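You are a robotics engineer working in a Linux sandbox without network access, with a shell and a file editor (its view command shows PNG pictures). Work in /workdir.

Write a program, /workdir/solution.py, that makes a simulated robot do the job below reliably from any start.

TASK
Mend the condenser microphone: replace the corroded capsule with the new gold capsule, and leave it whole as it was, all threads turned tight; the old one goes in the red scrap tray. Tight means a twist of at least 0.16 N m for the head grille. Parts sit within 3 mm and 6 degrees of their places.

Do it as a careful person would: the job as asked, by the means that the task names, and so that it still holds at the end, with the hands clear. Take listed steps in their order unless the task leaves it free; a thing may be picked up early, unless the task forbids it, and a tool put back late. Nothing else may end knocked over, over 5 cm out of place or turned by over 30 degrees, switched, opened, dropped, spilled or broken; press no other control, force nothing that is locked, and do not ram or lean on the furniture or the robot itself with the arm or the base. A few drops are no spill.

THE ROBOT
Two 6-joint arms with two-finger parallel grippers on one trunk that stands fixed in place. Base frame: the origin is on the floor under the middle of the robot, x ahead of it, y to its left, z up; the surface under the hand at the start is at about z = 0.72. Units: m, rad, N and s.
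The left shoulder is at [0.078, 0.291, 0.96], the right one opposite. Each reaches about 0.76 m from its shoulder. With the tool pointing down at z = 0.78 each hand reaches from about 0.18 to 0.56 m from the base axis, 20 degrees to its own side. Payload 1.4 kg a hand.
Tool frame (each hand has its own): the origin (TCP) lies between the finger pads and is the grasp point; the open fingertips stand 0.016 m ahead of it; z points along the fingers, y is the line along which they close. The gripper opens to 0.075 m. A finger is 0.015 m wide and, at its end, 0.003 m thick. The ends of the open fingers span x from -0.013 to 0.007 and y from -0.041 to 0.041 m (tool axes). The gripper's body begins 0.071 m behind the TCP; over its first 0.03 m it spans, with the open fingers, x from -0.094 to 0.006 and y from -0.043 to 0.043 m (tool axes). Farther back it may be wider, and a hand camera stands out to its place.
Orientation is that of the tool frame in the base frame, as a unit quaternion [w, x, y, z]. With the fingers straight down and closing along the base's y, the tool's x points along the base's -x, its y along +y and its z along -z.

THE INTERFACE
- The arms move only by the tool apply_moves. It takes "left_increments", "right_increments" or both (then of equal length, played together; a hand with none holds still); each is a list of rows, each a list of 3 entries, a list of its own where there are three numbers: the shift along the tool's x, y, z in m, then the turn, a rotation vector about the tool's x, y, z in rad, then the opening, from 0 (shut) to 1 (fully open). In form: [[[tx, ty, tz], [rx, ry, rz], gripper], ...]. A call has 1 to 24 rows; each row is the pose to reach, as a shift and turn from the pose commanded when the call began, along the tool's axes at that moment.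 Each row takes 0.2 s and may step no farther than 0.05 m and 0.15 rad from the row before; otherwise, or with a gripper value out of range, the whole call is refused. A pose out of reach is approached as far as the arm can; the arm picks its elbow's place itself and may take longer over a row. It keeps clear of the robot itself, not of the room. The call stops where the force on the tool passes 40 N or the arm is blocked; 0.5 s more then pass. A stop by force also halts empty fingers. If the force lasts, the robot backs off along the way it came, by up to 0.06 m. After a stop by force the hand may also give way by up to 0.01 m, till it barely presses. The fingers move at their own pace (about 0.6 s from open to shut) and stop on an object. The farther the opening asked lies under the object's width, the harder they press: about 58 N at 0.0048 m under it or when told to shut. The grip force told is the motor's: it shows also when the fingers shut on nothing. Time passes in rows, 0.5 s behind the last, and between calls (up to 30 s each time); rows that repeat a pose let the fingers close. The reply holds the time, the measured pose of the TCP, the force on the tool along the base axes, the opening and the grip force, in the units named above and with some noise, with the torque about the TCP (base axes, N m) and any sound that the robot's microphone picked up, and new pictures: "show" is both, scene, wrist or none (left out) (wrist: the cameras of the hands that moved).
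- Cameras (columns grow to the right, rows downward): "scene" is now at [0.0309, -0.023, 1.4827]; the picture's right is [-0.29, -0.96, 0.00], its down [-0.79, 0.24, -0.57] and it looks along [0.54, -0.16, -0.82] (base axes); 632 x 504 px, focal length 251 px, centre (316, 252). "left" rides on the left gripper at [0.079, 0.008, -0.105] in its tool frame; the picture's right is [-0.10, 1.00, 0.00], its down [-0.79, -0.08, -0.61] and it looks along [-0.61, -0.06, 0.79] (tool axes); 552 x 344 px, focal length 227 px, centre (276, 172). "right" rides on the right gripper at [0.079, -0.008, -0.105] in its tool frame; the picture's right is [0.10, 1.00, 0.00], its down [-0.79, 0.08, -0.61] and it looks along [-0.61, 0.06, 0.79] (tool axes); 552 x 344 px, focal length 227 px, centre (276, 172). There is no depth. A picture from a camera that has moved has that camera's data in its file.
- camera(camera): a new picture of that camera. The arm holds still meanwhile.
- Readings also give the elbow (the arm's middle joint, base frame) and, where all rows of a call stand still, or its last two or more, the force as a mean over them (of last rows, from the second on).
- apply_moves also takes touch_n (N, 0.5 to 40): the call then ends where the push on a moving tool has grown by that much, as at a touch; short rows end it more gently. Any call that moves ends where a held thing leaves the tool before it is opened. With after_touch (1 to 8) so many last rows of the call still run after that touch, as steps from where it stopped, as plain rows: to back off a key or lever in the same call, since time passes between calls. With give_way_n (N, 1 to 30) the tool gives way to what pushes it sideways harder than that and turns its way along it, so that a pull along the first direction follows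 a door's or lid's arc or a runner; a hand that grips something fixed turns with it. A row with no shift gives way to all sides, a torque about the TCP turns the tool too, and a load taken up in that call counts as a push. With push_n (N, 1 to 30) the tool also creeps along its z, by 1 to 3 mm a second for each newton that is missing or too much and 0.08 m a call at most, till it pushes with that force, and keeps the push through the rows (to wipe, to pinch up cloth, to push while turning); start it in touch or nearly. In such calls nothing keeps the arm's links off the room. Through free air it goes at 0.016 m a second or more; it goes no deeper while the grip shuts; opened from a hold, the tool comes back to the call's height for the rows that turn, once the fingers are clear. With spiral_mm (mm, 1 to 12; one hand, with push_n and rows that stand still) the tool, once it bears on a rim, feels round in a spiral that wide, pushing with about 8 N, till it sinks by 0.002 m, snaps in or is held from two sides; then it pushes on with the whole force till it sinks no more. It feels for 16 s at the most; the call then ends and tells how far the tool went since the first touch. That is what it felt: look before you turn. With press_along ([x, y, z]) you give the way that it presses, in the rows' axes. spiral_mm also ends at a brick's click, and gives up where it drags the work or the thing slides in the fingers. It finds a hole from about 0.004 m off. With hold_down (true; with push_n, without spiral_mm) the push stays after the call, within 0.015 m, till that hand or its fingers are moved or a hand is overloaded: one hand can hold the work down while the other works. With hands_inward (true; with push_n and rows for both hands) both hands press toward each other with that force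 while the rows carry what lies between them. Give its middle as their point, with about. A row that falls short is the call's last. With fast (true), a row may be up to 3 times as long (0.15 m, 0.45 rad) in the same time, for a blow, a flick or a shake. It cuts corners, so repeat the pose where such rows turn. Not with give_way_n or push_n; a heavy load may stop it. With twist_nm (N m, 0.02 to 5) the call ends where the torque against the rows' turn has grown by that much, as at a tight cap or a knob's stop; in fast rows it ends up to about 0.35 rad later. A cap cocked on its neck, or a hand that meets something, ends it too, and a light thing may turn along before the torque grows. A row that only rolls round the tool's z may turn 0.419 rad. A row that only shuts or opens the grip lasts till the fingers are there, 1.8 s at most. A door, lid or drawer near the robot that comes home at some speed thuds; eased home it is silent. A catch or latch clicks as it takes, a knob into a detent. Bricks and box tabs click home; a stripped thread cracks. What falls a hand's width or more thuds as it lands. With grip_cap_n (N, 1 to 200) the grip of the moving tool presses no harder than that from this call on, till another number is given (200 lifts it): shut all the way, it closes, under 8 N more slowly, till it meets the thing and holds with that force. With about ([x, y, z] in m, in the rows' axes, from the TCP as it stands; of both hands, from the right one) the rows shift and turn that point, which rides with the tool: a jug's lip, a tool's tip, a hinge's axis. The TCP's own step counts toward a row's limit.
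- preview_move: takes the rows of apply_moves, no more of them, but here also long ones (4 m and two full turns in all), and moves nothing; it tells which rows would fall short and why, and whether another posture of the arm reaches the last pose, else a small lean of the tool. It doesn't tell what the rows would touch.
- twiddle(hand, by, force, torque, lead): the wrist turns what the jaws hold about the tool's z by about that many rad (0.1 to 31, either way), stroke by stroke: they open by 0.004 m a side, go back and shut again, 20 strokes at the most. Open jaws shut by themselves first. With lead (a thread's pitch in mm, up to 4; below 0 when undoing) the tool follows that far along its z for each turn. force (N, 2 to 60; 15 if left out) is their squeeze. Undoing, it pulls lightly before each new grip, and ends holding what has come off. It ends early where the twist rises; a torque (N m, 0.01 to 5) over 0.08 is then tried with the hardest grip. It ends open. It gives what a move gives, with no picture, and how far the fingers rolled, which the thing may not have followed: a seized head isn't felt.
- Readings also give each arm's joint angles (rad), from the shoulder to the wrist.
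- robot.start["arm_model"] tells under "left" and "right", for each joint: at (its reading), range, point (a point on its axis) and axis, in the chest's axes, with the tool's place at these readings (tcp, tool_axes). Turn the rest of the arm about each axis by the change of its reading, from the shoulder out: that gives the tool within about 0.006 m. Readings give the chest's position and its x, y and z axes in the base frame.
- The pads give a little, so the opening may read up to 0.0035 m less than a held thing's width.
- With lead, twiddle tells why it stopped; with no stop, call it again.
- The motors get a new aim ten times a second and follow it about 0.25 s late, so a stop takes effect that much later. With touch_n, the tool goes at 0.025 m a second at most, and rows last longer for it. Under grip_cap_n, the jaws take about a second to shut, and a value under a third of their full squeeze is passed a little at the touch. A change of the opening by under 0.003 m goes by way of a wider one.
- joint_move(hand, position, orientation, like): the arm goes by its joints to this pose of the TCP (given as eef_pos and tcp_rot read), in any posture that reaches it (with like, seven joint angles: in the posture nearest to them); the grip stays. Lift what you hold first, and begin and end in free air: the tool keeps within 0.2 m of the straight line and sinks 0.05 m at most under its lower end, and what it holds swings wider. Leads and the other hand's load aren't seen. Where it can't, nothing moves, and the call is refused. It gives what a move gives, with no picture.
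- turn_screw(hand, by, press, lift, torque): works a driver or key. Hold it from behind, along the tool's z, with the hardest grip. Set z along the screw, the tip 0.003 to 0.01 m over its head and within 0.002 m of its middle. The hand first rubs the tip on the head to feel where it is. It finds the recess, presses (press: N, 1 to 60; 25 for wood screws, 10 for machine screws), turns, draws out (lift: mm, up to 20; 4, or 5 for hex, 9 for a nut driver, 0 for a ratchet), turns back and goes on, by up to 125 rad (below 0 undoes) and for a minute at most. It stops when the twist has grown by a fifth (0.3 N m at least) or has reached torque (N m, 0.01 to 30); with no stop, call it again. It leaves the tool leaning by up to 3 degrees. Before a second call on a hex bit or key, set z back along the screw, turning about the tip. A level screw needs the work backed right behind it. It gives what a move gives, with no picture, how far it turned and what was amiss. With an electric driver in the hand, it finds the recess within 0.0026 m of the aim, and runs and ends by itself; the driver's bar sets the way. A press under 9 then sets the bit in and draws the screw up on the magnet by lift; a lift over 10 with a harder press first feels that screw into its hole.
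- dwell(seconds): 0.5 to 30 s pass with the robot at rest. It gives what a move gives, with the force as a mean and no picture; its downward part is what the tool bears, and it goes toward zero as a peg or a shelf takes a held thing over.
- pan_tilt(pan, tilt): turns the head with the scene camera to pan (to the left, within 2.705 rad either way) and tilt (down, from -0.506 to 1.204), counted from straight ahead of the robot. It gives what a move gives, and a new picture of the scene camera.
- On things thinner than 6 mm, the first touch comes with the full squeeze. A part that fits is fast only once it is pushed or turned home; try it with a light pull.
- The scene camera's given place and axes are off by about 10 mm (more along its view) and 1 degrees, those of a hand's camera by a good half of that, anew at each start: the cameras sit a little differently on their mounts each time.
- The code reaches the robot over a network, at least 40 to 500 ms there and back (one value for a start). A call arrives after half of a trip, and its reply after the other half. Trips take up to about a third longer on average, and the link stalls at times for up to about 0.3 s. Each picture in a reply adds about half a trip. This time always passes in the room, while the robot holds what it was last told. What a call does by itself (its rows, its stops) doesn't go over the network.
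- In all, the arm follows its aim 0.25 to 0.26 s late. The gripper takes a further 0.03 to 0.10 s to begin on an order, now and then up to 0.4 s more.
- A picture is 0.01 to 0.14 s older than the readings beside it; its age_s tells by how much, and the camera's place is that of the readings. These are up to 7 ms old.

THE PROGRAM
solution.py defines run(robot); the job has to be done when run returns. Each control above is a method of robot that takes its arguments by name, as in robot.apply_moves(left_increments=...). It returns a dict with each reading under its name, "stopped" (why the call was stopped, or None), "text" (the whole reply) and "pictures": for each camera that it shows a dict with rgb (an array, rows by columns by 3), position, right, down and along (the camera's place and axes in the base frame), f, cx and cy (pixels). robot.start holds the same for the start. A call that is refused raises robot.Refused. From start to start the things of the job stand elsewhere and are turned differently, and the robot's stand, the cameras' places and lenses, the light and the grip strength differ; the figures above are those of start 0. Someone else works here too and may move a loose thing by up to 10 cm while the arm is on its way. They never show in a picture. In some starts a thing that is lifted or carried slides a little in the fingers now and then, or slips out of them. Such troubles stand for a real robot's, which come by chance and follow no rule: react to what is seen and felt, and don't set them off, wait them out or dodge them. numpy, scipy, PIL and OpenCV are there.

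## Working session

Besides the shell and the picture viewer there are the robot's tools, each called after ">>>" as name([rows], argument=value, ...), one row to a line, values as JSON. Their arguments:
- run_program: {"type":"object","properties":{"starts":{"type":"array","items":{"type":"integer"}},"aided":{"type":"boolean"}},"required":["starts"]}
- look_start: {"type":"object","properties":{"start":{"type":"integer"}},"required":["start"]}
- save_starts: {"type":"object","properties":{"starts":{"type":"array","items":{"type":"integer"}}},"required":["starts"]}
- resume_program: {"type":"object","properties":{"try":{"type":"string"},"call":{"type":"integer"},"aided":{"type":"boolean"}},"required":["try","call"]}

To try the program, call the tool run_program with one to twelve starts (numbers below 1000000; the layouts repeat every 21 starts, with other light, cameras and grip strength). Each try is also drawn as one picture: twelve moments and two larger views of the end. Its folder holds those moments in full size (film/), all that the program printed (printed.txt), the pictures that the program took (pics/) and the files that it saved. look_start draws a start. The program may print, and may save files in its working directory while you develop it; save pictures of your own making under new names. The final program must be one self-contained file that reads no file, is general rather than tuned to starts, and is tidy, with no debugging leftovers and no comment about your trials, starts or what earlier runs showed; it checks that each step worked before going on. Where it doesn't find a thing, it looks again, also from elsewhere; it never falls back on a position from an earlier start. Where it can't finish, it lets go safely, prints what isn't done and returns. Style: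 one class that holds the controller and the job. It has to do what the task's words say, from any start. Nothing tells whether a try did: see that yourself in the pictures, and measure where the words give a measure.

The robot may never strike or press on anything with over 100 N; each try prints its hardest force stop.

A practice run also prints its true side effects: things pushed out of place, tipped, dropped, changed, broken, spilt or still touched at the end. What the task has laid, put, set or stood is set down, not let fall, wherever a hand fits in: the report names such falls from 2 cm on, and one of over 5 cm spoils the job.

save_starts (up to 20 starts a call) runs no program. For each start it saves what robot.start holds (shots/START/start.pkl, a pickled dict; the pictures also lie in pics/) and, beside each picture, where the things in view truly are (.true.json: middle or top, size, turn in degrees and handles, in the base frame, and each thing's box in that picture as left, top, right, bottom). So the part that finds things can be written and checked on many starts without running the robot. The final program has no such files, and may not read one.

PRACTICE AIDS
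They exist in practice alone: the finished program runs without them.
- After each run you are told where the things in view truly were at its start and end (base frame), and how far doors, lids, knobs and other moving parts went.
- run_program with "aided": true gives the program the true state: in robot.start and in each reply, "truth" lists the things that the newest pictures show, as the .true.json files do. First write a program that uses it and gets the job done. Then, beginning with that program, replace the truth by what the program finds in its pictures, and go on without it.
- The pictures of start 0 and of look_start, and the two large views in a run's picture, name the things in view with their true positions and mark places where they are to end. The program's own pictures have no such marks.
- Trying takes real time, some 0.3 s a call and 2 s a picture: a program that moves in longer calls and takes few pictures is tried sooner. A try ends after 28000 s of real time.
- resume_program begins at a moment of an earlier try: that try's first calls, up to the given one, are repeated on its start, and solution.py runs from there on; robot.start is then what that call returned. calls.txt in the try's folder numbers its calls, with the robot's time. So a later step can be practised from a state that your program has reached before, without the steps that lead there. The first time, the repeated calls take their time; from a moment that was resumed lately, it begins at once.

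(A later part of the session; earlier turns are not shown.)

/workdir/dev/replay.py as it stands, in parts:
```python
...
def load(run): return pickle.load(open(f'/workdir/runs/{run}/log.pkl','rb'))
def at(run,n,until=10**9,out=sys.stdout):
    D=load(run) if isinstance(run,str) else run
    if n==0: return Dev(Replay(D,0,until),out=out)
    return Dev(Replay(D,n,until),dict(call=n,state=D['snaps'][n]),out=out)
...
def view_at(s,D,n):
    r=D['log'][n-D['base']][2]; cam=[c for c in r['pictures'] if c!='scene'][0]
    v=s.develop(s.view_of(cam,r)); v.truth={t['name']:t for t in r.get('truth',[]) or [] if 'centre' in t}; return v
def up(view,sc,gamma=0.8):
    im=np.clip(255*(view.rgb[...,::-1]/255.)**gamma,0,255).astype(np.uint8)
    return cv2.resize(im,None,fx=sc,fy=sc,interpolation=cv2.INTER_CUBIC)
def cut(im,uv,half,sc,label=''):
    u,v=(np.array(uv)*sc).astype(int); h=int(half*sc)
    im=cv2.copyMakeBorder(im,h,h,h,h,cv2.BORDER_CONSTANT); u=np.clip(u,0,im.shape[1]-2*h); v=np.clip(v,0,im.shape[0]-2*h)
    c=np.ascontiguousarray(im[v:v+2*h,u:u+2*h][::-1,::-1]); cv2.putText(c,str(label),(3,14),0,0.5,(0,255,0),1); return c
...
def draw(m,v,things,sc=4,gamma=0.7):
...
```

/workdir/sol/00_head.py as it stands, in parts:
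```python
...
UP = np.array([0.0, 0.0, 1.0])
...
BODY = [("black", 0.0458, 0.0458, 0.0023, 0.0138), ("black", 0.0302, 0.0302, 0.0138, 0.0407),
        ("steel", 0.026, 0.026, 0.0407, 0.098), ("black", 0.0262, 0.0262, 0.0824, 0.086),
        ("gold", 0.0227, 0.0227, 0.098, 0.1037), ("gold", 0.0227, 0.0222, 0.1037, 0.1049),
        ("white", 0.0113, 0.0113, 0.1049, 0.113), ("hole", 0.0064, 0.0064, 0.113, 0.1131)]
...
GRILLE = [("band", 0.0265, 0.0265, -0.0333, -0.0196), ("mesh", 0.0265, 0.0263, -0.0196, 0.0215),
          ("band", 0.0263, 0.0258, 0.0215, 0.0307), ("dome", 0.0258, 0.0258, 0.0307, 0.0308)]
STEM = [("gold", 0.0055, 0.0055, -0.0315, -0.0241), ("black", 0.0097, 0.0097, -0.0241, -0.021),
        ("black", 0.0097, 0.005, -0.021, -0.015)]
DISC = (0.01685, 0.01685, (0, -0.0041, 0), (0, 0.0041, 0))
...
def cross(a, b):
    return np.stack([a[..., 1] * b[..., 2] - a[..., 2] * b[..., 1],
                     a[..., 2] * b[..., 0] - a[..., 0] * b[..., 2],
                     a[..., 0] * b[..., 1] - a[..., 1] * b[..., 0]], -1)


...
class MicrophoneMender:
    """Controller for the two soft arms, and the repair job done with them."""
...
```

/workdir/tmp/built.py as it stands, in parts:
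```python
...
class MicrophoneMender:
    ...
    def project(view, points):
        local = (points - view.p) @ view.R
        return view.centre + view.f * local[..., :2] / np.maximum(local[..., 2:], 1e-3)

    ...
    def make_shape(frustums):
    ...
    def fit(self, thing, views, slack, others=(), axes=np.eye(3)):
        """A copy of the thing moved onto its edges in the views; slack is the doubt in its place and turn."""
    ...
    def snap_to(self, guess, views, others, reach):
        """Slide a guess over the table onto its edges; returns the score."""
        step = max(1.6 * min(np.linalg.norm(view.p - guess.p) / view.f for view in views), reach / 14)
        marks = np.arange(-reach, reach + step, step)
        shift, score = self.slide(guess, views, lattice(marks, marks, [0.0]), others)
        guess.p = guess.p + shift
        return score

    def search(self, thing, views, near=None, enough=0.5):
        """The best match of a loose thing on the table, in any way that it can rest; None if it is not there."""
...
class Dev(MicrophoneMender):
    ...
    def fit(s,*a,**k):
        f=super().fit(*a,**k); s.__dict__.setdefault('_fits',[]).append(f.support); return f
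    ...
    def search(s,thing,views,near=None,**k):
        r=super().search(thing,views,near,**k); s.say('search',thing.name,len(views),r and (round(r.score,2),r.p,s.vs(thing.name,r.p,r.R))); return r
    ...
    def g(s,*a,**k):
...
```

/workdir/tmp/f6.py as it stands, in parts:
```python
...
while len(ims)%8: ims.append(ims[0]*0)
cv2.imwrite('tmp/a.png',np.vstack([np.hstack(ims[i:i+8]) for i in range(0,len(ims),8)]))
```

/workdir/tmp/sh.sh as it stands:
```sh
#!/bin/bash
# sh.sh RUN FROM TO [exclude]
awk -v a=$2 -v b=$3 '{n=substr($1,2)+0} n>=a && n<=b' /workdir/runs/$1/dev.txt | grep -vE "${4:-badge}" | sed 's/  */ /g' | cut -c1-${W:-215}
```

```bash
cd /workdir && tmp/sh.sh 030_start99 173 235
```

```text
[173 t=458] search grille 3 (np.float64(0.75), array([0.3744, 0.1637, 0.7467]), 'T[0.36, 0.161, 0.753] y8.0 t0 d[14.4 2.7 -6.3] yaw-0 tilt0.5')
[173 t=458] search grille 3 (np.float64(0.75), array([0.3744, 0.1637, 0.7467]), 'T[0.36, 0.161, 0.753] y8.0 t0 d[14.4 2.7 -6.3] yaw-0 tilt0.5')
[173 t=458] plan left grille on_boss (np.float64(1.05), array([-0.044, 0. , -0.009]), array([ 0., 0., -1.])) 0.2s
[173 t=458] pick left grille 
[174 t=465] go 0.075 p [0.3402 0.1773 0.8262] z [ 0.011 -0.028 -1. ] dq [ 6 25 20 -22 16 14] roll 0.003 F [0.4, 0.6, 1.5] w 0.0746
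[175 t=466] track grille True sup 0.85 moved [-2.5 -1.8 2.6] T[0.36, 0.161, 0.753] y8.0 t0 d[11.9 0.8 -3.7] yaw0 tilt0.8
[176 t=470] come_down 0.075 p [0.3314 0.1789 0.7423] z [-0.015 -0.008 -1. ] dq [ 6 0 -3 0 8 5] roll 0.021 F [-1.4, 0.8, -0.9] w 0.0746
[177 t=470] track grille True sup 0.76 moved [-0. -0.3 -0. ] T[0.36, 0.161, 0.753] y8.0 t0 d[11.8 0.6 -3.7] yaw0 tilt1.0
[178 t=473] grasp grille p [0.3316 0.1788 0.7426] z [-0.015 -0.008 -1. ] dq [ 6 1 -2 -1 7 5] roll 0.021 F [-0.4, 0.6, -0.7] w 0.0491
[179 t=476] lift 0.075 p [0.333 0.1785 0.8175] z [-0.018 -0.008 -1. ] dq [ 2 -13 9 -5 0 2] roll 0.019 F [1.2, -1.1, -0.4] w 0.0491
[180 t=477] hold grille sup 0.75 [-43.7 -0.3 -7.3] up [-0.004 -0.014 -1. ] T[0.36, 0.161, 0.829] y8.0 t0 d[13.4 0.6 -4.7] yaw-0 tilt1.0
[180 t=477] put_on left 
[180 t=477] approach_mic left 0.075 0.105
[181 t=481] go p [0.4892 0.1873 0.9297] z [ 0.074 -0.033 -0.997] dq [-4 23 -7 10 -6 11] roll 0.219 F [-6.4, 2.1, -2.7] w 0.0491
[182 t=482] hold grille sup 0.75 [-43.9 -0.2 -7.1] up [-0.008 -0.009 -1. ] T[0.515, 0.185, 0.945] y30.0 t5 d[17.5 1.7 -4.9] yaw22 tilt4.0
[182 t=482] track microphone True sup 0.91 moved [ 1. 1.7 -1. ] T[0.519, 0.188, 0.777] y-102.0 t0 d[14.6 1.7 -4.6] yaw-0 tilt0.8
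[183 t=486] come_down 0.057 p [0.4985 0.1647 0.8615] z [ 0.005 -0.014 -1. ] dq [ 0 0 2 0 3 10] roll 0.808 F [-1.8, 0.9, -2.1] w 0.0489
[183 t=486] enter left 0.105
[184 t=491] settle 0.002 2 miss [ 0. -0.1 0.7] p [0.5002 0.1652 0.8559] z [ 0.016 -0.011 -1. ] dq [ 1 -11 6 -4 -2 1] roll 0.817 F [2.0, -0.6, -0.7] w 0.0489
[185 t=492] hold grille sup 0.71 [-42.8 0.3 -7.4] up [-0.021 -0.011 -1. ] T[0.522, 0.189, 0.866] y65.0 t2 d[13.6 0.4 -2.4] yaw56 tilt0.9
[185 t=492] track microphone True sup 0.90 moved [-0. -0. -0.2] T[0.519, 0.188, 0.777] y-102.0 t0 d[14.2 1.5 -4.9] yaw-0 tilt0.4
[185 t=492] trim 0.105 foot [ 1.8 -0.7 114.7] miss [-0.89 -0.1 ] p [0.5002 0.1652 0.8559] z [ 0.016 -0.011 -1. ] dq [ 1 -11 6 -4 -2 1] roll 0.817 F [3.2, 0.6, -0.7] w 0.0489
[186 t=494] lower 0.0157 foot [ -0.6 0.8 105.9] p [0.4984 0.1666 0.8477] z [-0.004 -0.006 -1. ] dq [ 2 32 9 -8 -2 1] roll 0.817 F [-1.2, -0.1, 3.6] w 0.0489
[187 t=496] press 5 foot [ -0.4 1.3 105.5] p [0.4985 0.167 0.8472] z [-0.003 -0.003 -1. ] dq [ 0 44 16 -23 12 1] roll 0.817 F [-1.9, 0.0, 6.4] w 0.0489
[188 t=509] > apply_moves the left tool went since the first touch: [0.0056, 0.0021, 0.0036]
[189 t=510] > apply_moves stopped in row 2 (left hand): the force on the tool changed by as much as was asked; the commanded pose now lies on the row's line, as far along as the tool got
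[189 t=510] feel_round foot [ -0.6 -1.7 105.4] p [0.5012 0.1651 0.8513] z [-0.109 -0.032 -0.994] dq [0 0 0 0 0 0] roll 0.794 F [2.2, -2.6, 2.4] w 0.0489
[190 t=512] press 3 foot [ -0.3 -2.1 104.8] p [0.5016 0.1646 0.8508] z [-0.113 -0.031 -0.993] dq [ 0 15 44 -71 10 0] roll 0.796 F [-4.6, -0.1, 6.3] w 0.0489
[191 t=515] screw -0.7039 p [0.5112 0.2267 0.8475] z [-0.105 0. -0.994] dq [ -2 14 40 -65 -22 -49] roll -0.655 F [-3.0, -0.9, 5.2] w 0.0491
[194 t=518] comes_free True p [0.5176 0.2255 0.8523] z [-0.074 -0.004 -0.997] dq [ -1 -46 16 -54 -4 11] roll -0.665 F [5.2, -3.0, -0.7] w 0.0491
[196 t=522] lift 0.006 p [0.5094 0.1629 0.8503] z [-0.077 -0.027 -0.997] dq [ 0 -28 20 -60 -2 -12] roll 0.764 F [-1.8, 0.7, -1.7] w 0.0489
[196 t=522] enter left 0.105
[198 t=533] settle 0.002 2 miss [ 0.9 -2.1 12.5] p [0.4998 0.1672 0.8427] z [ 0.025 0.009 -1. ] dq [ 0 -46 -10 23 -23 2] roll 0.82 F [-1.5, -0.1, -9.0] w 0.0489
[199 t=534] hold grille sup 0.78 [-47.3 -0.7 -5.6] up [-0.064 -0.01 -0.998] T[0.522, 0.19, 0.856] y65.0 t0 d[17.4 2.8 -6.5] yaw56 tilt2.2
[199 t=534] track microphone True sup 0.94 moved [3.8 2.2 0.6] T[0.522, 0.19, 0.777] y-99.0 t0 d[14.8 1.9 -4.3] yaw-0 tilt0.4
[201 t=544] settle 0.002 2 miss [ 4.7 -2. 13.5] p [0.4954 0.1682 0.8421] z [ 0.042 0.024 -0.999] dq [ 5 -72 -32 37 -13 -3] roll 0.836 F [-0.1, 0.2, -13.5] w 0.0489
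[202 t=545] hold grille sup 0.78 [-45.8 -0.5 -6.9] up [-0.068 -0.012 -0.998] T[0.517, 0.191, 0.856] y65.0 t0 d[16.2 2.4 -4.8] yaw57 tilt1.2
[202 t=545] track microphone True sup 0.93 moved [-5. 1.4 0.1] T[0.517, 0.191, 0.777] y-98.0 t0 d[14.8 2.2 -4.2] yaw-0 tilt0.3
[204 t=556] settle 0.002 2 miss [ 5.2 -1.2 12.1] p [0.4914 0.1692 0.8421] z [ 0.043 0.028 -0.999] dq [ 4 -76 -30 30 -11 0] roll 0.83 F [3.3, -1.3, -12.9] w 0.0489
[205 t=556] hold grille sup 0.77 [-45.6 -0.5 -7. ] up [-0.067 -0.009 -0.998] T[0.513, 0.192, 0.856] y65.0 t0 d[16.2 2. -4.6] yaw56 tilt1.0
[205 t=556] track microphone True sup 0.91 moved [-3.7 0.8 0.1] T[0.513, 0.192, 0.777] y-98.0 t0 d[15.1 1.9 -4.1] yaw-0 tilt0.2
[207 t=567] trim 0.105 foot [ -0.4 -0.1 101.6] miss [ 0.61 -0.34] p [0.4907 0.1692 0.8421] z [ 0.039 0.029 -0.999] dq [ 4 -77 -28 35 -14 1] roll 0.829 F [-0.3, -0.3, -13.0] w 0.0489
[208 t=568] lower 0.0026 foot [ -0.3 0.4 101. ] p [0.4908 0.1697 0.8416] z [ 0.037 0.029 -0.999] dq [ 5 -22 -24 33 -14 1] roll 0.829 F [-4.4, 1.4, -8.7] w 0.0489
[209 t=570] press 5 foot [ 0.5 0.8 100.6] p [0.4916 0.17 0.8411] z [ 0.038 0.032 -0.999] dq [ 4 -1 -9 14 -2 1] roll 0.829 F [-9.5, 1.8, -3.0] w 0.0489
[210 t=588] > apply_moves the left tool went since the first touch: [0.001, 0.0002, -0.0018]
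[211 t=589] > apply_moves stopped in row 1 (left hand): the force on the tool changed by as much as was asked; the commanded pose now lies on the row's line, as far along as the tool got
[211 t=589] feel_round foot [-0.1 0.8 99.7] p [0.4913 0.1687 0.8391] z [ 0.047 0.062 -0.997] dq [0 0 0 0 0 0] roll 0.859 F [0.5, 0.6, 0.2] w 0.0489
[212 t=591] press 3 foot [ -0.2 -0. 100.3] p [0.4912 0.1679 0.8398] z [ 0.046 0.059 -0.997] dq [ 4 -8 -18 20 -2 1] roll 0.859 F [-1.4, 0.5, -2.9] w 0.0489
[213 t=594] screw -0.6397 p [0.4966 0.2238 0.8437] z [ 0.039 0.046 -0.998] dq [ 4 -8 -16 14 13 -44] roll -0.595 F [0.2, 1.6, -2.8] w 0.0491
[218 t=599] comes_free False p [0.4958 0.224 0.8444] z [ 0.036 0.044 -0.998] dq [ 5 -47 -31 30 -9 9] roll -0.604 F [4.7, 0.3, -8.4] w 0.0491
[220 t=602] > apply_moves left hand out of reach, approached as far as the arm can: row 1 (row 1: the arm can't take that pose from this posture; short by 0.0 m and 0.052 rad)
[220 t=602] !! Setback the left arm was stopped: None
[220 t=602] retreat
[221 t=604] > apply_moves left hand out of reach, approached as far as the arm can: row 7 (row 7: joint 4 at its end (1 is at the shoulder); short by 0.008 m and 0.017 rad)
[221 t=604] retreat
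[222 t=609] == ADVANCE [('micr', 'table', False), ('gril', 'thread', False), ('corr', 'tray', True), ('gold', 'mic', np.True_)] cpu 37
[222 t=609] screw_down
[222 t=609] straddle left
[223 t=612] go 0.075 p [0.4866 0.2046 0.9292] z [ 0.043 0.011 -0.999] dq [ -3 -34 10 0 -32 12] roll -0.012 F [-2.0, 0.4, 0.2] w 0.0749
[224 t=613] track microphone True sup 0.93 moved [-1.3 -0.3 -0.5] T[0.513, 0.193, 0.777] y-97.0 t0 d[14.2 0.7 -4.6] yaw-0 tilt0.6
[225 t=616] come_down 0.075 p [0.488 0.2047 0.8416] z [ 0.003 0.01 -1. ] dq [ 3 -61 5 10 -22 3] roll -0.003 F [-3.3, 0.1, 0.3] w 0.0749
[226 t=617] track microphone True sup 0.93 moved [-0.3 0.3 -0.9] T[0.513, 0.193, 0.777] y-97.0 t0 d[14. 1.1 -5.5] yaw-0 tilt0.8
[229 t=632] settle miss [ 2.1 -0.9 6.8] p [0.4829 0.2053 0.8305] z [-0.018 0.003 -1. ] dq [ 7 -68 -4 13 -13 0] roll 0.003 F [0.4, -0.3, -0.8] w 0.0749
[230 t=634] swing 1.65 p [0.5161 0.1527 0.8299] z [-0.017 0.002 -1. ] dq [ 7 -68 -3 13 -12 84] roll 1.566 F [-0.7, -0.1, -0.9] w 0.0749
[232 t=644] settle 0.0015 2 miss [ 1.2 -0.3 6. ] p [0.5202 0.1514 0.8313] z [-0.015 0.003 -1. ] dq [ 7 -68 4 8 -13 1] roll 1.651 F [2.4, 0.0, -0.2] w 0.0749
[233 t=647] grasp grille p [0.5204 0.1507 0.8313] z [-0.013 0.002 -1. ] dq [ 6 -67 3 10 -12 1] roll 1.651 F [2.4, -0.8, -0.4] w 0.0491
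[234 t=652] screw -1.65 0.138 p [0.5386 0.2365 0.8305] z [-0.014 0.002 -1. ] dq [ 5 -70 6 10 -12 -41] roll -1.609 F [-3.5, 0.7, -0.1] w 0.0491
```

```bash
cd /workdir && tmp/sh.sh 030_start84 104 185 "badge|swing"
```

```text
[104 t=270] track microphone True sup 0.90 moved [-0.9 -0.4 1.6] T[0.329, 0.124, 0.777] y-41.0 t0 d[10.3 2.3 -2.1] yaw0 tilt0.9
[104 t=270] rider gold capsule True sup 0.95 rel [ 0.2 0.3 136.2] T[0.329, 0.124, 0.85] y-41.0 t0 d[11.5 2.4 -2.9] yaw140 tilt1.1
[104 t=270] == ADVANCE [('micr', 'table', False), ('gril', 'table', False), ('corr', 'tray', True), ('gold', 'mic', np.True_)] cpu 19
[104 t=270] plan left grille on_boss (np.float64(0.63), array([-0.044, 0. , -0.009]), array([ 0., 0., -1.])) 0.2s
[104 t=270] pick left grille 
[105 t=274] go 0.075 p [0.333 0.4254 0.8268] z [ 0.001 0.017 -1. ] dq [ 0 21 13 -21 -19 -11] roll -0.041 F [0.4, -0.4, 1.7] w 0.0745
[106 t=275] track grille True sup 0.77 moved [-0.3 -0.2 0.7] T[0.362, 0.434, 0.753] y129.0 t0 d[ 7.3 3.1 -2.3] yaw67 tilt0.7
[107 t=278] come_down 0.075 p [0.3267 0.4207 0.7427] z [-0.017 -0.002 -1. ] dq [ -1 1 -10 -2 -7 0] roll -0.051 F [-1.1, -0.2, 1.1] w 0.0745
[108 t=279] track grille True sup 0.76 moved [ 0.9 -0.3 -1.9] T[0.362, 0.434, 0.753] y129.0 t0 d[ 8.2 2.8 -4.2] yaw67 tilt0.8
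[109 t=284] settle 0.0018 2 miss [ 0.6 -0.6 1. ] p [0.3288 0.4208 0.7394] z [-0.018 -0.006 -1. ] dq [ 2 -7 -3 -1 -1 4] roll -0.051 F [1.0, 0.2, -1.1] w 0.0745
[110 t=285] track grille True sup 0.75 moved [ 0.4 0.3 -0.6] T[0.362, 0.434, 0.753] y129.0 t0 d[ 8.7 3.1 -4.8] yaw67 tilt1.0
[111 t=288] grasp grille p [0.3287 0.4208 0.7394] z [-0.018 -0.006 -1. ] dq [ 2 -7 -3 -1 -1 4] roll -0.051 F [1.4, -0.2, 1.0] w 0.049
[112 t=291] lift 0.075 p [0.3289 0.4208 0.8142] z [-0.017 -0.005 -1. ] dq [ 0 -4 -6 2 -1 0] roll -0.049 F [0.5, 0.4, -1.8] w 0.049
[113 t=291] hold grille sup 0.84 [-44.7 0. -10. ] up [ 0.002 -0.002 -1. ] T[0.361, 0.434, 0.828] y129.0 t0 d[ 9.4 3.7 -4.6] yaw67 tilt0.9
[113 t=291] put_on left 
[113 t=291] approach_mic left 0.075 0.105
[114 t=296] go p [0.3023 0.1517 0.9202] z [-0.004 -0.013 -1. ] dq [ 4 17 -30 23 5 9] roll -0.065 F [-3.4, 2.6, -2.8] w 0.049
[115 t=297] hold grille sup 0.77 [-44.9 0. -9.8] up [-0.001 -0.005 -1. ] T[0.327, 0.125, 0.935] y73.0 t2 d[12.6 1.7 -4.9] yaw11 tilt0.5
[115 t=297] track microphone True sup 0.67 moved [-2.7 0.5 3. ] T[0.329, 0.124, 0.777] y-41.0 t0 d[7.6 3.3 0.9] yaw-0 tilt0.9
[116 t=300] come_down 0.057 p [0.2983 0.1539 0.8597] z [-0.018 -0.006 -1. ] dq [ -1 -1 -17 7 -4 3] roll -0.063 F [-0.6, 1.3, -1.1] w 0.049
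[116 t=300] enter left 0.105
[117 t=305] settle 0.002 2 miss [ 2. -0.2 1.3] p [0.3016 0.1508 0.8585] z [ 0.008 -0.027 -1. ] dq [ -1 -5 -10 1 0 1] roll -0.061 F [1.1, -0.9, -1.3] w 0.049
[118 t=306] hold grille sup 0.72 [-45.2 0.1 -9.3] up [-0.007 -0.005 -1. ] T[0.326, 0.125, 0.874] y73.0 t2 d[13.1 1. -5.2] yaw11 tilt1.1
[118 t=306] track microphone True sup 0.82 moved [ 1.4 -0.8 -1.2] T[0.329, 0.124, 0.777] y-41.0 t0 d[ 8.5 2.8 -0.3] yaw-0 tilt0.7
[119 t=312] trim 0.105 foot [ 4.3 -2.2 115.5] miss [0.54 0.21] p [0.3042 0.1507 0.8583] z [ 0.018 -0.028 -0.999] dq [ 1 -5 -10 1 1 1] roll -0.061 F [-0.5, 0.6, -0.8] w 0.049
[120 t=314] lower 0.0165 foot [-1.7 1.6 99.9] p [0.2993 0.1536 0.8451] z [-0.027 0.002 -1. ] dq [-1 32 -7 -3 -1 -1] roll -0.06 F [-4.3, 3.3, 4.4] w 0.049
[121 t=316] press 5 foot [-1.5 1.1 99.7] p [0.2994 0.1532 0.8448] z [-0.026 0.002 -1. ] dq [ -2 36 3 -28 1 0] roll -0.059 F [-3.3, 2.6, 5.7] w 0.049
[122 t=318] press 3 foot [-1.9 0.9 99.9] p [0.2991 0.153 0.845 ] z [-0.026 0.002 -1. ] dq [ -1 31 -2 -18 1 1] roll -0.06 F [-2.8, 1.1, 4.6] w 0.049
[123 t=320] screw -1.5586 p [0.3609 0.167 0.8421] z [-0.009 0.004 -1. ] dq [ -1 25 -1 1 -9 -30] roll -1.529 F [-0.1, 1.8, 2.1] w 0.049
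[126 t=324] comes_free True p [0.3625 0.166 0.8455] z [ 0.003 -0.003 -1. ] dq [ -1 -32 -11 4 0 11] roll -1.539 F [0.9, -1.3, -2.9] w 0.049
[128 t=328] lift 0.006 p [0.3075 0.1524 0.8523] z [ 0.008 -0.008 -1. ] dq [ 1 -7 -6 4 1 -9] roll -0.093 F [0.7, -1.0, -1.2] w 0.049
[128 t=328] enter left 0.105
[129 t=333] settle 0.002 2 miss [ 1. -0.8 0.8] p [0.3027 0.1515 0.8575] z [ 0.025 -0.037 -0.999] dq [ 1 -4 -13 2 0 -2] roll -0.061 F [0.5, -0.5, -1.5] w 0.049
[130 t=334] hold grille sup 0.76 [-47.6 0. -7.4] up [ 0.016 0.001 -1. ] T[0.328, 0.125, 0.874] y73.0 t6 d[14.1 0.5 -7.2] yaw11 tilt3.4
[130 t=334] track microphone True sup 0.88 moved [ 0.1 -0.2 -0.5] T[0.329, 0.124, 0.777] y-41.0 t0 d[ 8.7 2.6 -0.8] yaw-0 tilt0.7
[131 t=339] settle 0.002 2 miss [-0.1 -0.3 1.1] p [0.3019 0.1523 0.8596] z [ 0.01 -0.019 -1. ] dq [ 1 -7 -13 5 -1 0] roll -0.061 F [-0.1, -0.2, -1.8] w 0.049
[132 t=340] hold grille sup 0.78 [-47.4 -0. -7.6] up [ 0.018 0.001 -1. ] T[0.327, 0.125, 0.875] y73.0 t5 d[14.3 1.1 -6.8] yaw11 tilt2.2
[132 t=340] track microphone True sup 0.86 moved [ 0.5 0.7 -0.2] T[0.329, 0.124, 0.777] y-41.0 t0 d[ 9.2 3.2 -1. ] yaw-0 tilt0.7
[133 t=346] settle 0.002 2 miss [-0.2 0.7 -0.8] p [0.3027 0.1518 0.8612] z [ 0.011 -0.02 -1. ] dq [ -1 -5 -10 2 0 -2] roll -0.061 F [-0.3, 0.2, -2.0] w 0.049
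[134 t=346] hold grille sup 0.78 [-47.6 0. -7.5] up [ 0.017 0.002 -1. ] T[0.328, 0.125, 0.877] y73.0 t5 d[14.2 0.5 -7.2] yaw11 tilt2.3
[134 t=346] track microphone True sup 0.87 moved [ 0.1 -0.5 -0.6] T[0.329, 0.124, 0.777] y-41.0 t0 d[ 9.3 2.6 -1.7] yaw-0 tilt0.6
[134 t=346] trim 0.105 foot [ 4.2 -2.6 117.7] miss [-0.3 0.27] p [0.3028 0.1518 0.8613] z [ 0.012 -0.02 -1. ] dq [ 0 -4 -9 2 0 -2] roll -0.062 F [-0.3, 0.6, -0.6] w 0.049
[135 t=349] lower 0.0187 foot [-2.5 1.6 99.2] p [0.2974 0.155 0.8458] z [-0.042 0.012 -0.999] dq [ 0 32 -6 -2 0 -2] roll -0.062 F [-0.9, -0.7, 1.6] w 0.049
[136 t=351] press 5 foot [-2. 1.3 98.9] p [0.2978 0.1547 0.8455] z [-0.041 0.011 -0.999] dq [ 0 35 0 -27 1 -2] roll -0.061 F [-2.8, 0.5, 5.5] w 0.049
[137 t=368] > apply_moves the left tool went since the first touch: [0.0036, 0.008, -0.0014] | heard: pop
[138 t=369] > apply_moves stopped in row 3 (left hand): the force on the tool changed by as much as was asked; the commanded pose now lies on the row's line, as far along as the tool got
[138 t=369] feel_round foot [ 2.1 9.7 99.2] p [0.3014 0.1638 0.8442] z [-0.029 -0.025 -0.999] dq [0 0 0 0 0 0] roll -0.098 F [-1.4, -0.3, 1.2] w 0.049
[139 t=371] press 3 foot [ 2.5 9.5 99.1] p [0.3017 0.1637 0.844 ] z [-0.027 -0.026 -0.999] dq [ 0 30 -4 -13 2 -2] roll -0.099 F [-1.5, 0.5, 3.0] w 0.049
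[140 t=374] screw -1.6004 p [0.3625 0.1754 0.8401] z [-0.015 -0.038 -0.999] dq [ 0 23 -3 10 6 -45] roll -1.555 F [-0.7, 0.3, 1.8] w 0.049
[143 t=377] comes_free True p [0.3649 0.1738 0.8445] z [-0. -0.048 -0.999] dq [ 0 -31 -11 5 2 8] roll -1.564 F [0.5, 0.2, -2.5] w 0.049
[145 t=382] lift 0.006 p [0.3102 0.1597 0.8531] z [ 0.003 -0.051 -0.999] dq [ 0 -6 -3 -2 0 -8] roll -0.136 F [-0.3, 0.6, -1.8] w 0.049
[145 t=382] enter left 0.105
[146 t=387] settle 0.002 2 miss [-0.6 -1. -0.4] p [0.3032 0.1527 0.8605] z [ 0.008 -0.012 -1. ] dq [ 3 -6 -8 -1 -2 1] roll -0.062 F [0.4, -1.0, -0.7] w 0.049
[147 t=387] hold grille sup 0.76 [-48.5 -0. -6.8] up [ 0.025 0.002 -1. ] T[0.329, 0.125, 0.876] y73.0 t5 d[14.6 0.8 -8.1] yaw11 tilt2.2
[147 t=387] track microphone True sup 0.85 moved [ 0.1 0.6 -0.3] T[0.329, 0.124, 0.777] y-41.0 t0 d[ 9.6 3.2 -2. ] yaw-0 tilt0.7
[148 t=393] settle 0.002 2 miss [-0.6 -0. 0.2] p [0.3027 0.1529 0.8607] z [ 0.002 -0.007 -1. ] dq [ 1 -9 -5 -2 -4 1] roll -0.063 F [0.4, -0.3, -0.9] w 0.049
[149 t=394] hold grille sup 0.78 [-48.4 -0. -6.9] up [ 0.026 0.002 -1. ] T[0.328, 0.125, 0.876] y72.0 t5 d[14.9 1. -8.1] yaw11 tilt1.9
[149 t=394] track microphone True sup 0.86 moved [ 0.3 -0. 0.2] T[0.329, 0.124, 0.777] y-41.0 t0 d[ 9.8 3.2 -1.7] yaw-0 tilt0.7
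[150 t=399] settle 0.002 2 miss [-0.3 0.2 -0.3] p [0.3027 0.1526 0.8614] z [ 0.002 -0.01 -1. ] dq [ 1 -7 -5 -2 -3 1] roll -0.063 F [0.0, 0.2, -1.1] w 0.049
[151 t=400] hold grille sup 0.75 [-48.4 -0. -6.9] up [ 0.025 0.001 -1. ] T[0.328, 0.125, 0.876] y72.0 t5 d[14.9 0.7 -7.4] yaw11 tilt1.9
[151 t=400] track microphone True sup 0.87 moved [-0.4 -0.3 0.2] T[0.329, 0.124, 0.777] y-41.0 t0 d[ 9.4 3. -1.5] yaw-0 tilt0.7
[151 t=400] trim 0.105 foot [ 4.6 -2.6 116.4] miss [0.61 0. ] p [0.3027 0.1526 0.8614] z [ 0.002 -0.01 -1. ] dq [ 1 -7 -5 -2 -3 1] roll -0.063 F [0.8, -0.6, -0.8] w 0.049
[152 t=403] lower 0.0174 foot [-2.4 2. 98. ] p [0.297 0.1562 0.8461] z [-0.051 0.025 -0.998] dq [ 0 25 -3 -6 -5 1] roll -0.063 F [-2.2, 1.3, 2.8] w 0.049
[153 t=405] press 5 foot [-2. 1.5 97.7] p [0.2973 0.1556 0.8457] z [-0.049 0.025 -0.998] dq [ 0 33 5 -33 -2 -1] roll -0.061 F [-3.7, 2.1, 6.6] w 0.049
[154 t=421] > apply_moves the left tool went since the first touch: [-0.0007, -0.0029, -0.0008]
[155 t=422] > apply_moves stopped in row 2 (left hand): the force on the tool changed by as much as was asked; the commanded pose now lies on the row's line, as far along as the tool got
[155 t=422] feel_round foot [-3.2 -0.9 97. ] p [0.2959 0.1527 0.8453] z [-0.041 0.044 -0.998] dq [0 0 0 0 0 0] roll -0.04 F [-1.4, 0.3, 3.1] w 0.049
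[156 t=424] press 3 foot [-2.9 -1.5 96.8] p [0.2962 0.1521 0.845 ] z [-0.041 0.044 -0.998] dq [ 1 25 2 -21 -2 0] roll -0.04 F [-2.2, 1.5, 3.6] w 0.049
[157 t=427] screw -1.5395 p [0.3594 0.1668 0.8423] z [-0.014 0.049 -0.999] dq [ 2 19 4 3 -21 -47] roll -1.492 F [-1.8, 3.0, 0.7] w 0.049
[162 t=432] comes_free False p [0.3607 0.1667 0.8426] z [-0.009 0.048 -0.999] dq [ 2 -6 -7 3 -5 13] roll -1.504 F [-0.5, 1.3, -3.7] w 0.049
[164 t=435] let_go thread 0.075 p [0.3606 0.1667 0.8428] z [-0.01 0.049 -0.999] dq [ 1 -8 -5 -3 -3 2] roll -1.504 F [-1.5, 0.8, -0.6] w 0.075
[164 t=435] == ADVANCE [('micr', 'table', False), ('gril', 'thread', False), ('corr', 'tray', True), ('gold', 'mic', np.True_)] cpu 24
[164 t=435] unscrew
[164 t=435] straddle left
[166 t=437] track microphone True sup 0.90 moved [-0.8 -1.2 -0.7] T[0.329, 0.124, 0.777] y-41.0 t0 d[ 8.7 1.7 -2.3] yaw-0 tilt0.7
[169 t=453] settle miss [-0.3 0. 0.1] p [0.301 0.1488 0.8404] z [-0. 0.001 -1. ] dq [ 0 -6 -1 1 2 1] roll -0.0 F [0.4, 0.1, -0.6] w 0.075
[171 t=457] grasp grille p [0.3727 0.1547 0.8406] z [ 0.002 -0. -1. ] dq [ 0 -6 -1 3 2 -10] roll -1.89 F [-0.3, 0.1, -0.4] w 0.0493
[173 t=464] screw 1.9 p [0.3282 0.0845 0.8409] z [ 0.002 0.004 -1. ] dq [ 1 -5 0 -2 -2 45] roll 1.855 F [-1.1, 0.2, -1.4] w 0.0493
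[176 t=471] grasp grille p [0.3731 0.1555 0.8418] z [ 0.005 0.004 -1. ] dq [ 0 -4 1 0 -4 -12] roll -1.888 F [0.3, 0.6, 0.2] w 0.049
[177 t=474] screw 0.0 p [0.302 0.1507 0.8417] z [ 0. 0.003 -1. ] dq [ 0 -4 1 -4 0 41] roll -0.041 F [-0.5, 0.8, -1.1] w 0.049
[181 t=478] comes_free True p [0.3031 0.1494 0.846 ] z [ 0.014 -0.006 -1. ] dq [ -1 -32 -3 1 2 -9] roll -0.03 F [2.4, -1.0, -2.2] w 0.049
[182 t=481] lift 0.066 p [0.3029 0.1503 0.9113] z [ 0.012 -0.005 -1. ] dq [ 2 -6 -5 2 2 2] roll -0.031 F [-0.3, -0.2, -0.5] w 0.049
[183 t=482] hold grille sup 0.77 [-46.2 -0.4 -9.2] up [-0. -0.005 -1. ] T[0.328, 0.124, 0.927] y-50.0 t2 d[13.6 1.1 -6. ] yaw0 tilt0.9
[183 t=482] track microphone True sup 0.67 moved [0.2 0.2 1.2] T[0.329, 0.124, 0.777] y-41.0 t0 d[ 9. 1.9 -1. ] yaw-0 tilt0.9
[183 t=482] == ADVANCE [('micr', 'table', False), ('gril', 'hand', False), ('corr', 'tray', True), ('gold', 'mic', np.False_)] cpu 25
[183 t=482] set_down left 
[184 t=487] go p [0.3454 0.4166 0.8031] z [ 0.008 0.018 -1. ] dq [ -7 8 13 -14 -16 10] roll 0.166 F [-0.4, -0.3, 1.3] w 0.049
[184 t=487] land left table
[185 t=489] come_down 0.045 p [0.3381 0.4128 0.7463] z [-0.009 -0.003 -1. ] dq [ -2 -8 -10 2 -3 5] roll 0.171 F [-1.0, -0.6, 0.2] w 0.049
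```

```bash
cd /workdir && cat > tmp/h1.py <<'E'
import re,glob,numpy as np
np.set_printoptions(precision=1,suppress=True,linewidth=200)
A=[]
for f in sorted(glob.glob('runs/02[89]*/dev.txt')+glob.glob('runs/030*/dev.txt')):
    L=open(f).read().split('\n'); inp=False; first=True; h=m=None; out=[]
    for l in L:
        if 'put_on' in l: inp=True; first=True
        if 'ADVANCE' in l: inp=False
        if not inp: continue
        d=re.search(r' d\[([^\]]*)\]',l)
        if 'hold grille' in l and d: h=np.array(d[1].split(),float); hp=re.search(r'sup \S+ \[([^\]]*)\]',l)[1]
        if 'track micro' in l and d: m=np.array(d[1].split(),float); sup=re.search(r'sup (\S+)',l)[1]; T=np.array(re.search(r'T\[([^\]]*)\]',l)[1].split(','),float)
        if ' trim ' in l:
            z=np.array(re.search(r' p \[([^\]]*)\]',l)[1].split(),float); 
            u=(T-z)*[1,1,0]; u/=np.linalg.norm(u); v=np.cross([0,0,1],u)
            e=h-m; e=np.array([e@u,e@v,e[2]]); out.append(f'\n    {e} sup {sup} hold {hp}')
            if first: A.append(e)
            first=False
        if ' lower ' in l or 'feel_round' in l or ' press 5' in l: out.append(l.split(']',1)[1].split()[0]+(re.search(r'foot (\[[^\]]*\])',l) or [0,''])[1])
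        if 'comes_free' in l: out.append(l.split()[3] if l.split()[2]=='comes_free' else l[:40])
        if 'pop' in l: out.append('POP')
    print(f[5:-8],' '.join(out))
A=np.array(A); print(A.mean(0),A.std(0))
E
python tmp/h1.py | sed 's/  */ /g'
```

```text
028_start15 
028_start21 
028_start32 
 [0.4 0.9 0.1] sup 0.82 hold -43.3 0.2 -9.8 lower[ -1.1 -0.3 101.8] press[ -0.8 -0.5 101.3] False
028_start35 
 [ 1.9 0.4 -1.7] sup 0.84 hold -45.5 -0.1 -8.8 lower[ -0.3 -0.9 100. ] press[ 0.1 -1.4 99.8] False
028_start40 
 [ 2. 1.3 -0.2] sup 0.86 hold -44.6 0. -9.7 lower[ -0.4 -0.1 102.4] press[ -0.6 0.2 100.6] False
028_start41 
 [ 1.6 -0.1 -0.8] sup 0.88 hold -46.2 -0.1 -13.2 lower[ -1.8 0.1 100.8] press[ -1.4 0.1 100.5] False
028_start47 
028_start48 
 [ 0.8 0.7 -0.2] sup 0.73 hold -42.9 -0.3 -7.7 lower[ -0.3 0.7 101.7] press[ 0.1 1.1 101.3] False
029_start49 
 [-0.8 -0.3 0.3] sup 0.88 hold -43.5 -0.2 -9.7 lower[ 3.7 -0.9 105.1] press[ 3.8 -1.3 105. ] feel_round[ 0.3 -0. 102.1] False
029_start51 
 [-0.3 0.6 -0.1] sup 0.86 hold -43.5 -0.1 -8.9 lower[ -0.7 0.5 101.9] press[ -0.5 0.2 101.8] False
029_start54 
 [1. 0.4 0.1] sup 0.78 hold -42.2 -0.2 -8.7 lower[ -0.4 0.6 102.8] press[ -0.2 0.1 102.6] feel_round[ -2.9 1.3 102.2] False
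029_start55 
029_start57 
029_start58 
 [0.1 0.3 0. ] sup 0.82 hold -44.4 -0.6 -5.9 lower[ -1.4 0.7 101.5] press[ -1.4 -0.2 100.5] False
029_start59 
 [ 3.3 0.2 -2.6] sup 0.88 hold -44.5 0.2 -7.7 lower[ -0.3 0.7 100.5] press[ 1.3 -0.1 98.9] False
029_start60 
 [1.7 0.7 0.4] sup 0.78 hold -42.9 0. -8. lower[ -1.2 -0.3 101.5] press[ -0.6 -0. 100.4] False
029_start64 
 [ 0.4 1.3 -0.5] sup 0.86 hold -43.3 0.1 -8.7 lower[ 0.3 -0.7 104.6] press[ -1.7 -0.2 101.1] False
029_start65 
 [ 1.7 0.6 -0.9] sup 0.77 hold -42.1 0.3 -7.9 lower[ -0.3 0.8 101.4] press[ 0.3 1.5 100.7] False
029_start67 
 [ 1.2 1.4 -0.7] sup 0.88 hold -44. -0.3 -7.2 lower[ -0.7 -0.2 101.4] press[ -0.7 -0.8 101.1] False
029_start68 
 [ 0.4 0.2 -1.3] sup 0.89 hold -43.3 -0. -7.9 lower[ -1.2 -0.2 102.3] press[-0.9 -1. 99.3] False
030_start69 
030_start71 
 [1.5 0.3 0.2] sup 0.83 hold -45.1 0.1 -9. lower[ -0.7 -0. 101.6] press[ -0. 0.9 101.2] False
030_start74 
 [ 2.1 0.6 -1.9] sup 0.81 hold -43. -0.2 -8.3 lower[ -1.9 0.6 100.8] press[ -1.4 0.3 100.2] True 
 [0.4 0.6 0.2] sup 0.77 hold -43.3 -0.7 -8.9 lower[ -1.3 0.1 101.8] press[ -1.4 -0.5 101. ] feel_round[ -4.3 -0.1 101.8] False
030_start76 
 [ 2. -0.5 0.1] sup 0.80 hold -43.4 0.3 -8. lower[ -0.9 0.4 101.2] press[ -0.7 0.1 100.7] False
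030_start77 
 [ 1.2 0.6 -1.4] sup 0.82 hold -44.8 -0.2 -9. lower[ -0.5 -0.4 100.2] press[ -0.1 -1.3 100.1] False
030_start78 
 [-3.1 0.5 4.5] sup 0.88 hold -42.5 0.2 -8.5 lower[ -0.9 0.2 106.7] press[ -0.5 1.2 106.5] feel_round[ -4.9 0.4 103.9] False
030_start82 
 [ 3.4 1.3 -2.1] sup 0.81 hold -44.3 0. -9.1 lower[ -1.3 0.1 103.1] press[ -1.7 0.1 100.9] False
030_start83 
 [ 2.2 0.6 -0.6] sup 0.75 hold -43. -0. -8.5 lower[ -0.6 0.4 100. ] press[-0.4 -0. 99.5] False
030_start84 
 [ 4.4 2.1 -4.9] sup 0.82 hold -45.2 0.1 -9.3 lower[-1.7 1.6 99.9] press[-1.5 1.1 99.7] True 
 [ 4.9 2.1 -5.5] sup 0.87 hold -47.6 0. -7.5 lower[-2.5 1.6 99.2] press[-2. 1.3 98.9] POP feel_round[ 2.1 9.7 99.2] True 
 [ 5.4 2.5 -5.9] sup 0.87 hold -48.4 -0. -6.9 lower[-2.4 2. 98. ] press[-2. 1.5 97.7] feel_round[-3.2 -0.9 97. ] False 
 [ 4.1 2.4 -6.9] sup 0.84 hold -46.6 0.2 -7.6 lower[-2.2 1.8 98.3] press[-1.8 1.1 98.2] False
030_start87 
 [ 1. -0.2 0.7] sup 0.81 hold -43.3 -0.2 -8.6 lower[ -0.2 -0.1 106.1] press[ -0.9 -0.3 101.5] False
030_start89 
 [ 0.3 0.9 -0.4] sup 0.89 hold -44.1 -0.3 -8.7 lower[ 0.1 -0.7 106.2] press[ -0.9 -0.4 101.3] False
030_start99 
 [-1.2 -0.2 2.5] sup 0.90 hold -42.8 0.3 -7.4 lower[ -0.6 0.8 105.9] press[ -0.4 1.3 105.5] feel_round[ -0.6 -1.7 105.4] True 
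 [ 0.8 -0.7 -0.5] sup 0.91 hold -45.6 -0.5 -7. lower[ -0.3 0.4 101. ] press[ 0.5 0.8 100.6] feel_round[-0.1 0.8 99.7] False
[ 1.2 0.6 -0.7] [1.6 0.7 2. ]
```

```bash
cd /workdir && cat > tmp/h2.py <<'E'
import sys,re,glob; sys.path.insert(0,'/workdir/dev')
from replay import *
from multiprocessing import Pool
np.set_printoptions(precision=1,suppress=True,linewidth=200)
def job(run):
    L=open(f'runs/{run}/dev.txt').read().split('\n'); D=load(run)
    n=lambda l:int(l[1:].split()[0])
    # straddle view of first unscrew
    a=b=None; inp=False; last=None
    for l in L:
        if 'track micro' in l: last=n(l)
        if a is None and ' settle ' in l and 'miss' in l and last and len(l.split('settle')[1].split('miss')[0].strip())==0: a=last
        if 'put_on' in l: inp=True
        if inp and ' trim ' in l and b is None: b=last
    if b is None: return None
    k=min(c for c in D['snaps'] if c>a); s=at(D,k,out=open(os.devnull,'w')); arm=s.left
    s.gold.shape=s.make_shape(STEM+[('gold',)+DISC]); 
    out=[]
    for c in (a,b):
        v=view_at(s,D,c); T=v.truth; sh=s.mic.p-(np.array(at_truth(D,k))-[0,0,0.0565])
        tm=np.array(T['microphone body']['centre'])-[0,0,0.0565]; tg=np.array(T['head grille']['centre'])
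        m=Record(shape=s.mic.shape,p=tm+sh,R=np.eye(3)); g=Record(shape=s.grille.shape,p=tg+sh,R=np.eye(3))
        for i in range(2):
            s.snap_to(m,[v],[g],0.012); s.snap_to(g,[v],[m],0.012)
            m=MicrophoneMender.fit(s,m,[v],[.005,.005,.003,.018,.018,.01],[g]); g=MicrophoneMender.fit(s,g,[v],[.004,.004,.004,.015,.015,.01],[m])
            mm,gg=m,g
            m=Record(shape=m.shape,p=m.p,R=np.eye(3)); g=Record(shape=g.shape,p=g.p,R=np.eye(3))
        em=mm.p+mm.R[:,2]*0.1-tm-[0,0,.1]; eg=gg.p-gg.R[:,2]*0.033-tg+[0,0,.033]
        out.append((((eg-em)@v.tool_R*1000),mm.support,gg.support))
    return run,a,b,out
def at_truth(D,k):
    for e in D['log'][k::-1]:
        for t in e[2].get('truth',[]) or []:
            if t['name']=='microphone body' and 'centre' in t: return t['centre']
if __name__=='__main__':
    R=[os.path.basename(r) for r in sorted(glob.glob('runs/02[89]*')+glob.glob('runs/030*'))]
    with Pool(2) as p: res=[r for r in p.map(job,R) if r]
    for run,a,b,o in res: print(run,a,b,*[f'{e} {x:.2f} {y:.2f} |' for e,x,y in o])
    A=np.array([o[0][0] for *_,o in res]); B=np.array([o[1][0] for *_,o in res]); print(B.mean(0),B.std(0),(B-A).mean(0),(B-A).std(0))
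E
python tmp/h2.py
```

```text
multiprocessing.pool.RemoteTraceback: 
"""
Traceback (most recent call last):
  File "/workdir/tmp/h2.py", line 24, in job
    s.snap_to(m,[v],[g],0.012); s.snap_to(g,[v],[m],0.012)
    ~~~~~~~~~^^^^^^^^^^^^^^^^^
  File "/workdir/tmp/built.py", line 769, in snap_to
    shift, score = self.slide(guess, views, lattice(marks, marks, [0.0]), others)
                   ~~~~~~~~~~^^^^^^^^^^^^^^^^^^^^^^^^^^^^^^^^^^^^^^^^^^^^^^^^^^^^
  File "/workdir/tmp/built.py", line 715, in slide
    edges = self.outline(view, thing, others, spacing=3.0)
  File "/workdir/tmp/built.py", line 646, in outline
    depth, tone = self.cast([thing, *others, *view.load], view.p, self.local_rays(view, probes) @ view.R.T)
                  ~~~~~~~~~^^^^^^^^^^^^^^^^^^^^^^^^^^^^^^^^^^^^^^^^^^^^^^^^^^^^^^^^^^^^^^^^^^^^^^^^^^^^^^^^
  File "/workdir/tmp/built.py", line 618, in cast
    return depths.min(1), np.vstack(tones)[depths.argmin(1)]
                          ~~~~~~~~~~~~~~~~^^^^^^^^^^^^^^^^^^
IndexError: index 17 is out of bounds for axis 0 with size 13
"""

The above exception was the direct cause of the following exception:

Traceback (most recent call last):
  File "/workdir/tmp/h2.py", line 37, in <module>
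    with Pool(2) as p: res=[r for r in p.map(job,R) if r]
                                       ~~~~~^^^^^^^
IndexError: index 17 is out of bounds for axis 0 with size 13
```

```bash
cd /workdir && sed -i "s|    s.gold.shape=s.make_shape(STEM+\[('gold',)+DISC\]); |    s.mic.shape=s.make_shape(BODY); s.grille.shape=s.make_shape(GRILLE)|" tmp/h2.py && python tmp/h2.py
```

```text
028_start32 18 200 [ 0.5  0.3 -0.6] 0.93 0.93 | [-1.3  0.2  0.8] 0.81 0.85 |
028_start35 18 157 [ 0.3  0.3 -0.6] 0.89 0.86 | [-3.8  0.2  4.4] 0.83 0.74 |
028_start40 32 196 [ 1.   0.2 -1.7] 0.91 0.83 | [-1.4  0.5  0.2] 0.86 0.71 |
028_start41 18 124 [ 0.9  0.2 -1.4] 0.94 0.90 | [-1.5 -1.2  0.9] 0.88 0.85 |
028_start48 18 148 [ 0.6  0.3 -1.1] 0.84 0.76 | [-0.5 -0.2  0.3] 0.73 0.66 |
029_start49 18 181 [ 0.7  0.2 -1. ] 0.91 0.84 | [ 0.1 -0.   0.2] 0.88 0.75 |
029_start51 18 127 [-0.5  0.6  0.9] 0.86 0.77 | [-0.4  0.3  0.5] 0.85 0.67 |
029_start54 18 124 [ 0.6  0.1 -1.2] 0.87 0.82 | [-0.3  0.  -0.2] 0.79 0.65 |
029_start58 18 169 [ 0.9  0.1 -1.7] 0.89 0.83 | [-0.4 -0.3  0.5] 0.82 0.71 |
029_start59 18 127 [ 0.3  0.4 -0.6] 0.92 0.91 | [-2.2 -0.2  1.6] 0.88 0.81 |
029_start60 18 133 [ 0.8  0.  -1.5] 0.87 0.84 | [-0.4  0.6 -0.7] 0.78 0.75 |
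029_start64 18 127 [ 0.9  0.2 -1.6] 0.89 0.86 | [ 1.7  0.6 -1.5] 0.86 0.74 |
029_start65 18 159 [ 0.9  0.1 -1.3] 0.92 0.86 | [-0.6  0.2 -0.2] 0.78 0.63 |
029_start67 18 132 [ 0.6  0.3 -1.1] 0.93 0.91 | [-0.8  0.5  0.8] 0.88 0.83 |
029_start68 31 212 [ 0.8  0.1 -1.1] 0.92 0.86 | [-1.4 -0.2  2.3] 0.88 0.74 |
030_start71 18 115 [ 0.8  0.1 -1.4] 0.92 0.88 | [-1.1  0.  -0.3] 0.84 0.71 |
030_start74 18 127 [ 0.5  0.2 -0.7] 0.90 0.82 | [-1.7  0.   1. ] 0.82 0.74 |
030_start76 18 124 [ 0.7  0.1 -1.3] 0.91 0.89 | [-1.  -0.5 -0.5] 0.79 0.72 |
030_start77 18 157 [ 0.7  0.2 -1.4] 0.91 0.80 | [-1.8  0.1  1.7] 0.80 0.67 |
030_start78 32 214 [ 0.6  0.2 -0.9] 0.92 0.86 | [ 2.4 -0.4 -3.5] 0.88 0.75 |
030_start82 33 176 [ 0.8  0.3 -1.6] 0.91 0.87 | [-0.8  0.5 -1. ] 0.81 0.83 |
030_start83 18 120 [ 0.7  0.1 -1.4] 0.92 0.88 | [-0.8 -0.1 -1.1] 0.75 0.65 |
030_start84 18 118 [ 0.2  0.4 -0.3] 0.92 0.89 | [-2.9  0.2  2.1] 0.83 0.72 |
030_start87 18 155 [ 1.   0.  -1.9] 0.88 0.84 | [-0.5 -0.5 -0.8] 0.80 0.75 |
030_start89 31 156 [ 0.9  0.1 -1.4] 0.90 0.90 | [-0.9  0.7  0.7] 0.89 0.82 |
030_start99 32 185 [ 0.7  0.2 -1.3] 0.94 0.85 | [ 2.1 -0.7 -2.9] 0.90 0.67 |
[-0.8  0.   0.2] [1.3 0.4 1.6] [-1.4 -0.2  1.3] [1.3 0.4 1.5]
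```

```bash
cd /workdir && cat > tmp/h3.py <<'E'
import sys,re,glob; sys.path.insert(0,'/workdir/dev')
from replay import *
np.set_printoptions(precision=1,suppress=True,linewidth=200)
ims=[]
for run,c in [a.split(':') for a in sys.argv[1:]]:
    c=int(c); D=load(run); k=max(x for x in D['snaps'] if x<c); s=at(D,k,out=open(os.devnull,'w'))
    s.mic.shape=s.make_shape(BODY); s.grille.shape=s.make_shape(GRILLE)
    def at_truth(k):
        for e in D['log'][k::-1]:
            for t in e[2].get('truth',[]) or []:
                if t['name']=='microphone body' and 'centre' in t: return t['centre']
    v=view_at(s,D,c); T=v.truth; sh=s.mic.p-(np.array(at_truth(k))-[0,0,0.0565])
    tm=np.array(T['microphone body']['centre'])-[0,0,0.0565]; tg=np.array(T['head grille']['centre'])
    m=Record(shape=s.mic.shape,p=tm+sh,R=np.eye(3)); g=Record(shape=s.grille.shape,p=tg+sh,R=np.eye(3))
    for i in range(2):
        m=Record(shape=m.shape,p=m.p,R=np.eye(3)); g=Record(shape=g.shape,p=g.p,R=np.eye(3))
        s.snap_to(m,[v],[g],0.012); s.snap_to(g,[v],[m],0.012)
        m=MicrophoneMender.fit(s,m,[v],[.005,.005,.003,.018,.018,.01],[g]); g=MicrophoneMender.fit(s,g,[v],[.004,.004,.004,.015,.015,.01],[m])
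    im=draw(s,v,[m,g],sc=4); uv=s.project(v,m.p+UP*0.105)
    ims.append(np.vstack([cut(im,uv,85,4,run),cut(up(v,4,0.7),uv,85,4)]))
    print(run,(m.p-tm-sh)@v.tool_R*1000,(g.p-tg-sh)@v.tool_R*1000,m.R[:,2]@v.tool_R*100,g.R[:,2]@v.tool_R*100)
cv2.imwrite('tmp/a.png',np.hstack(ims))
E
python tmp/h3.py 030_start84:118 030_start78:214 030_start99:185
```

```text
030_start84 [-1.2 -1.   2.3] [-4.7  0.8  4.3] [  -2.9   -0.5 -100. ] [  -1.8   -0.8 -100. ]
030_start78 [-0.8  0.8  1.1] [ 1.3 -0.1 -2.3] [ -3.5  -1.5 -99.9] [ -3.4  -1.4 -99.9]
030_start99 [-1.8  0.8  1.2] [-0.7  0.2 -1.7] [  -1.5   -2.  -100. ] [  -1.7   -1.2 -100. ]
```

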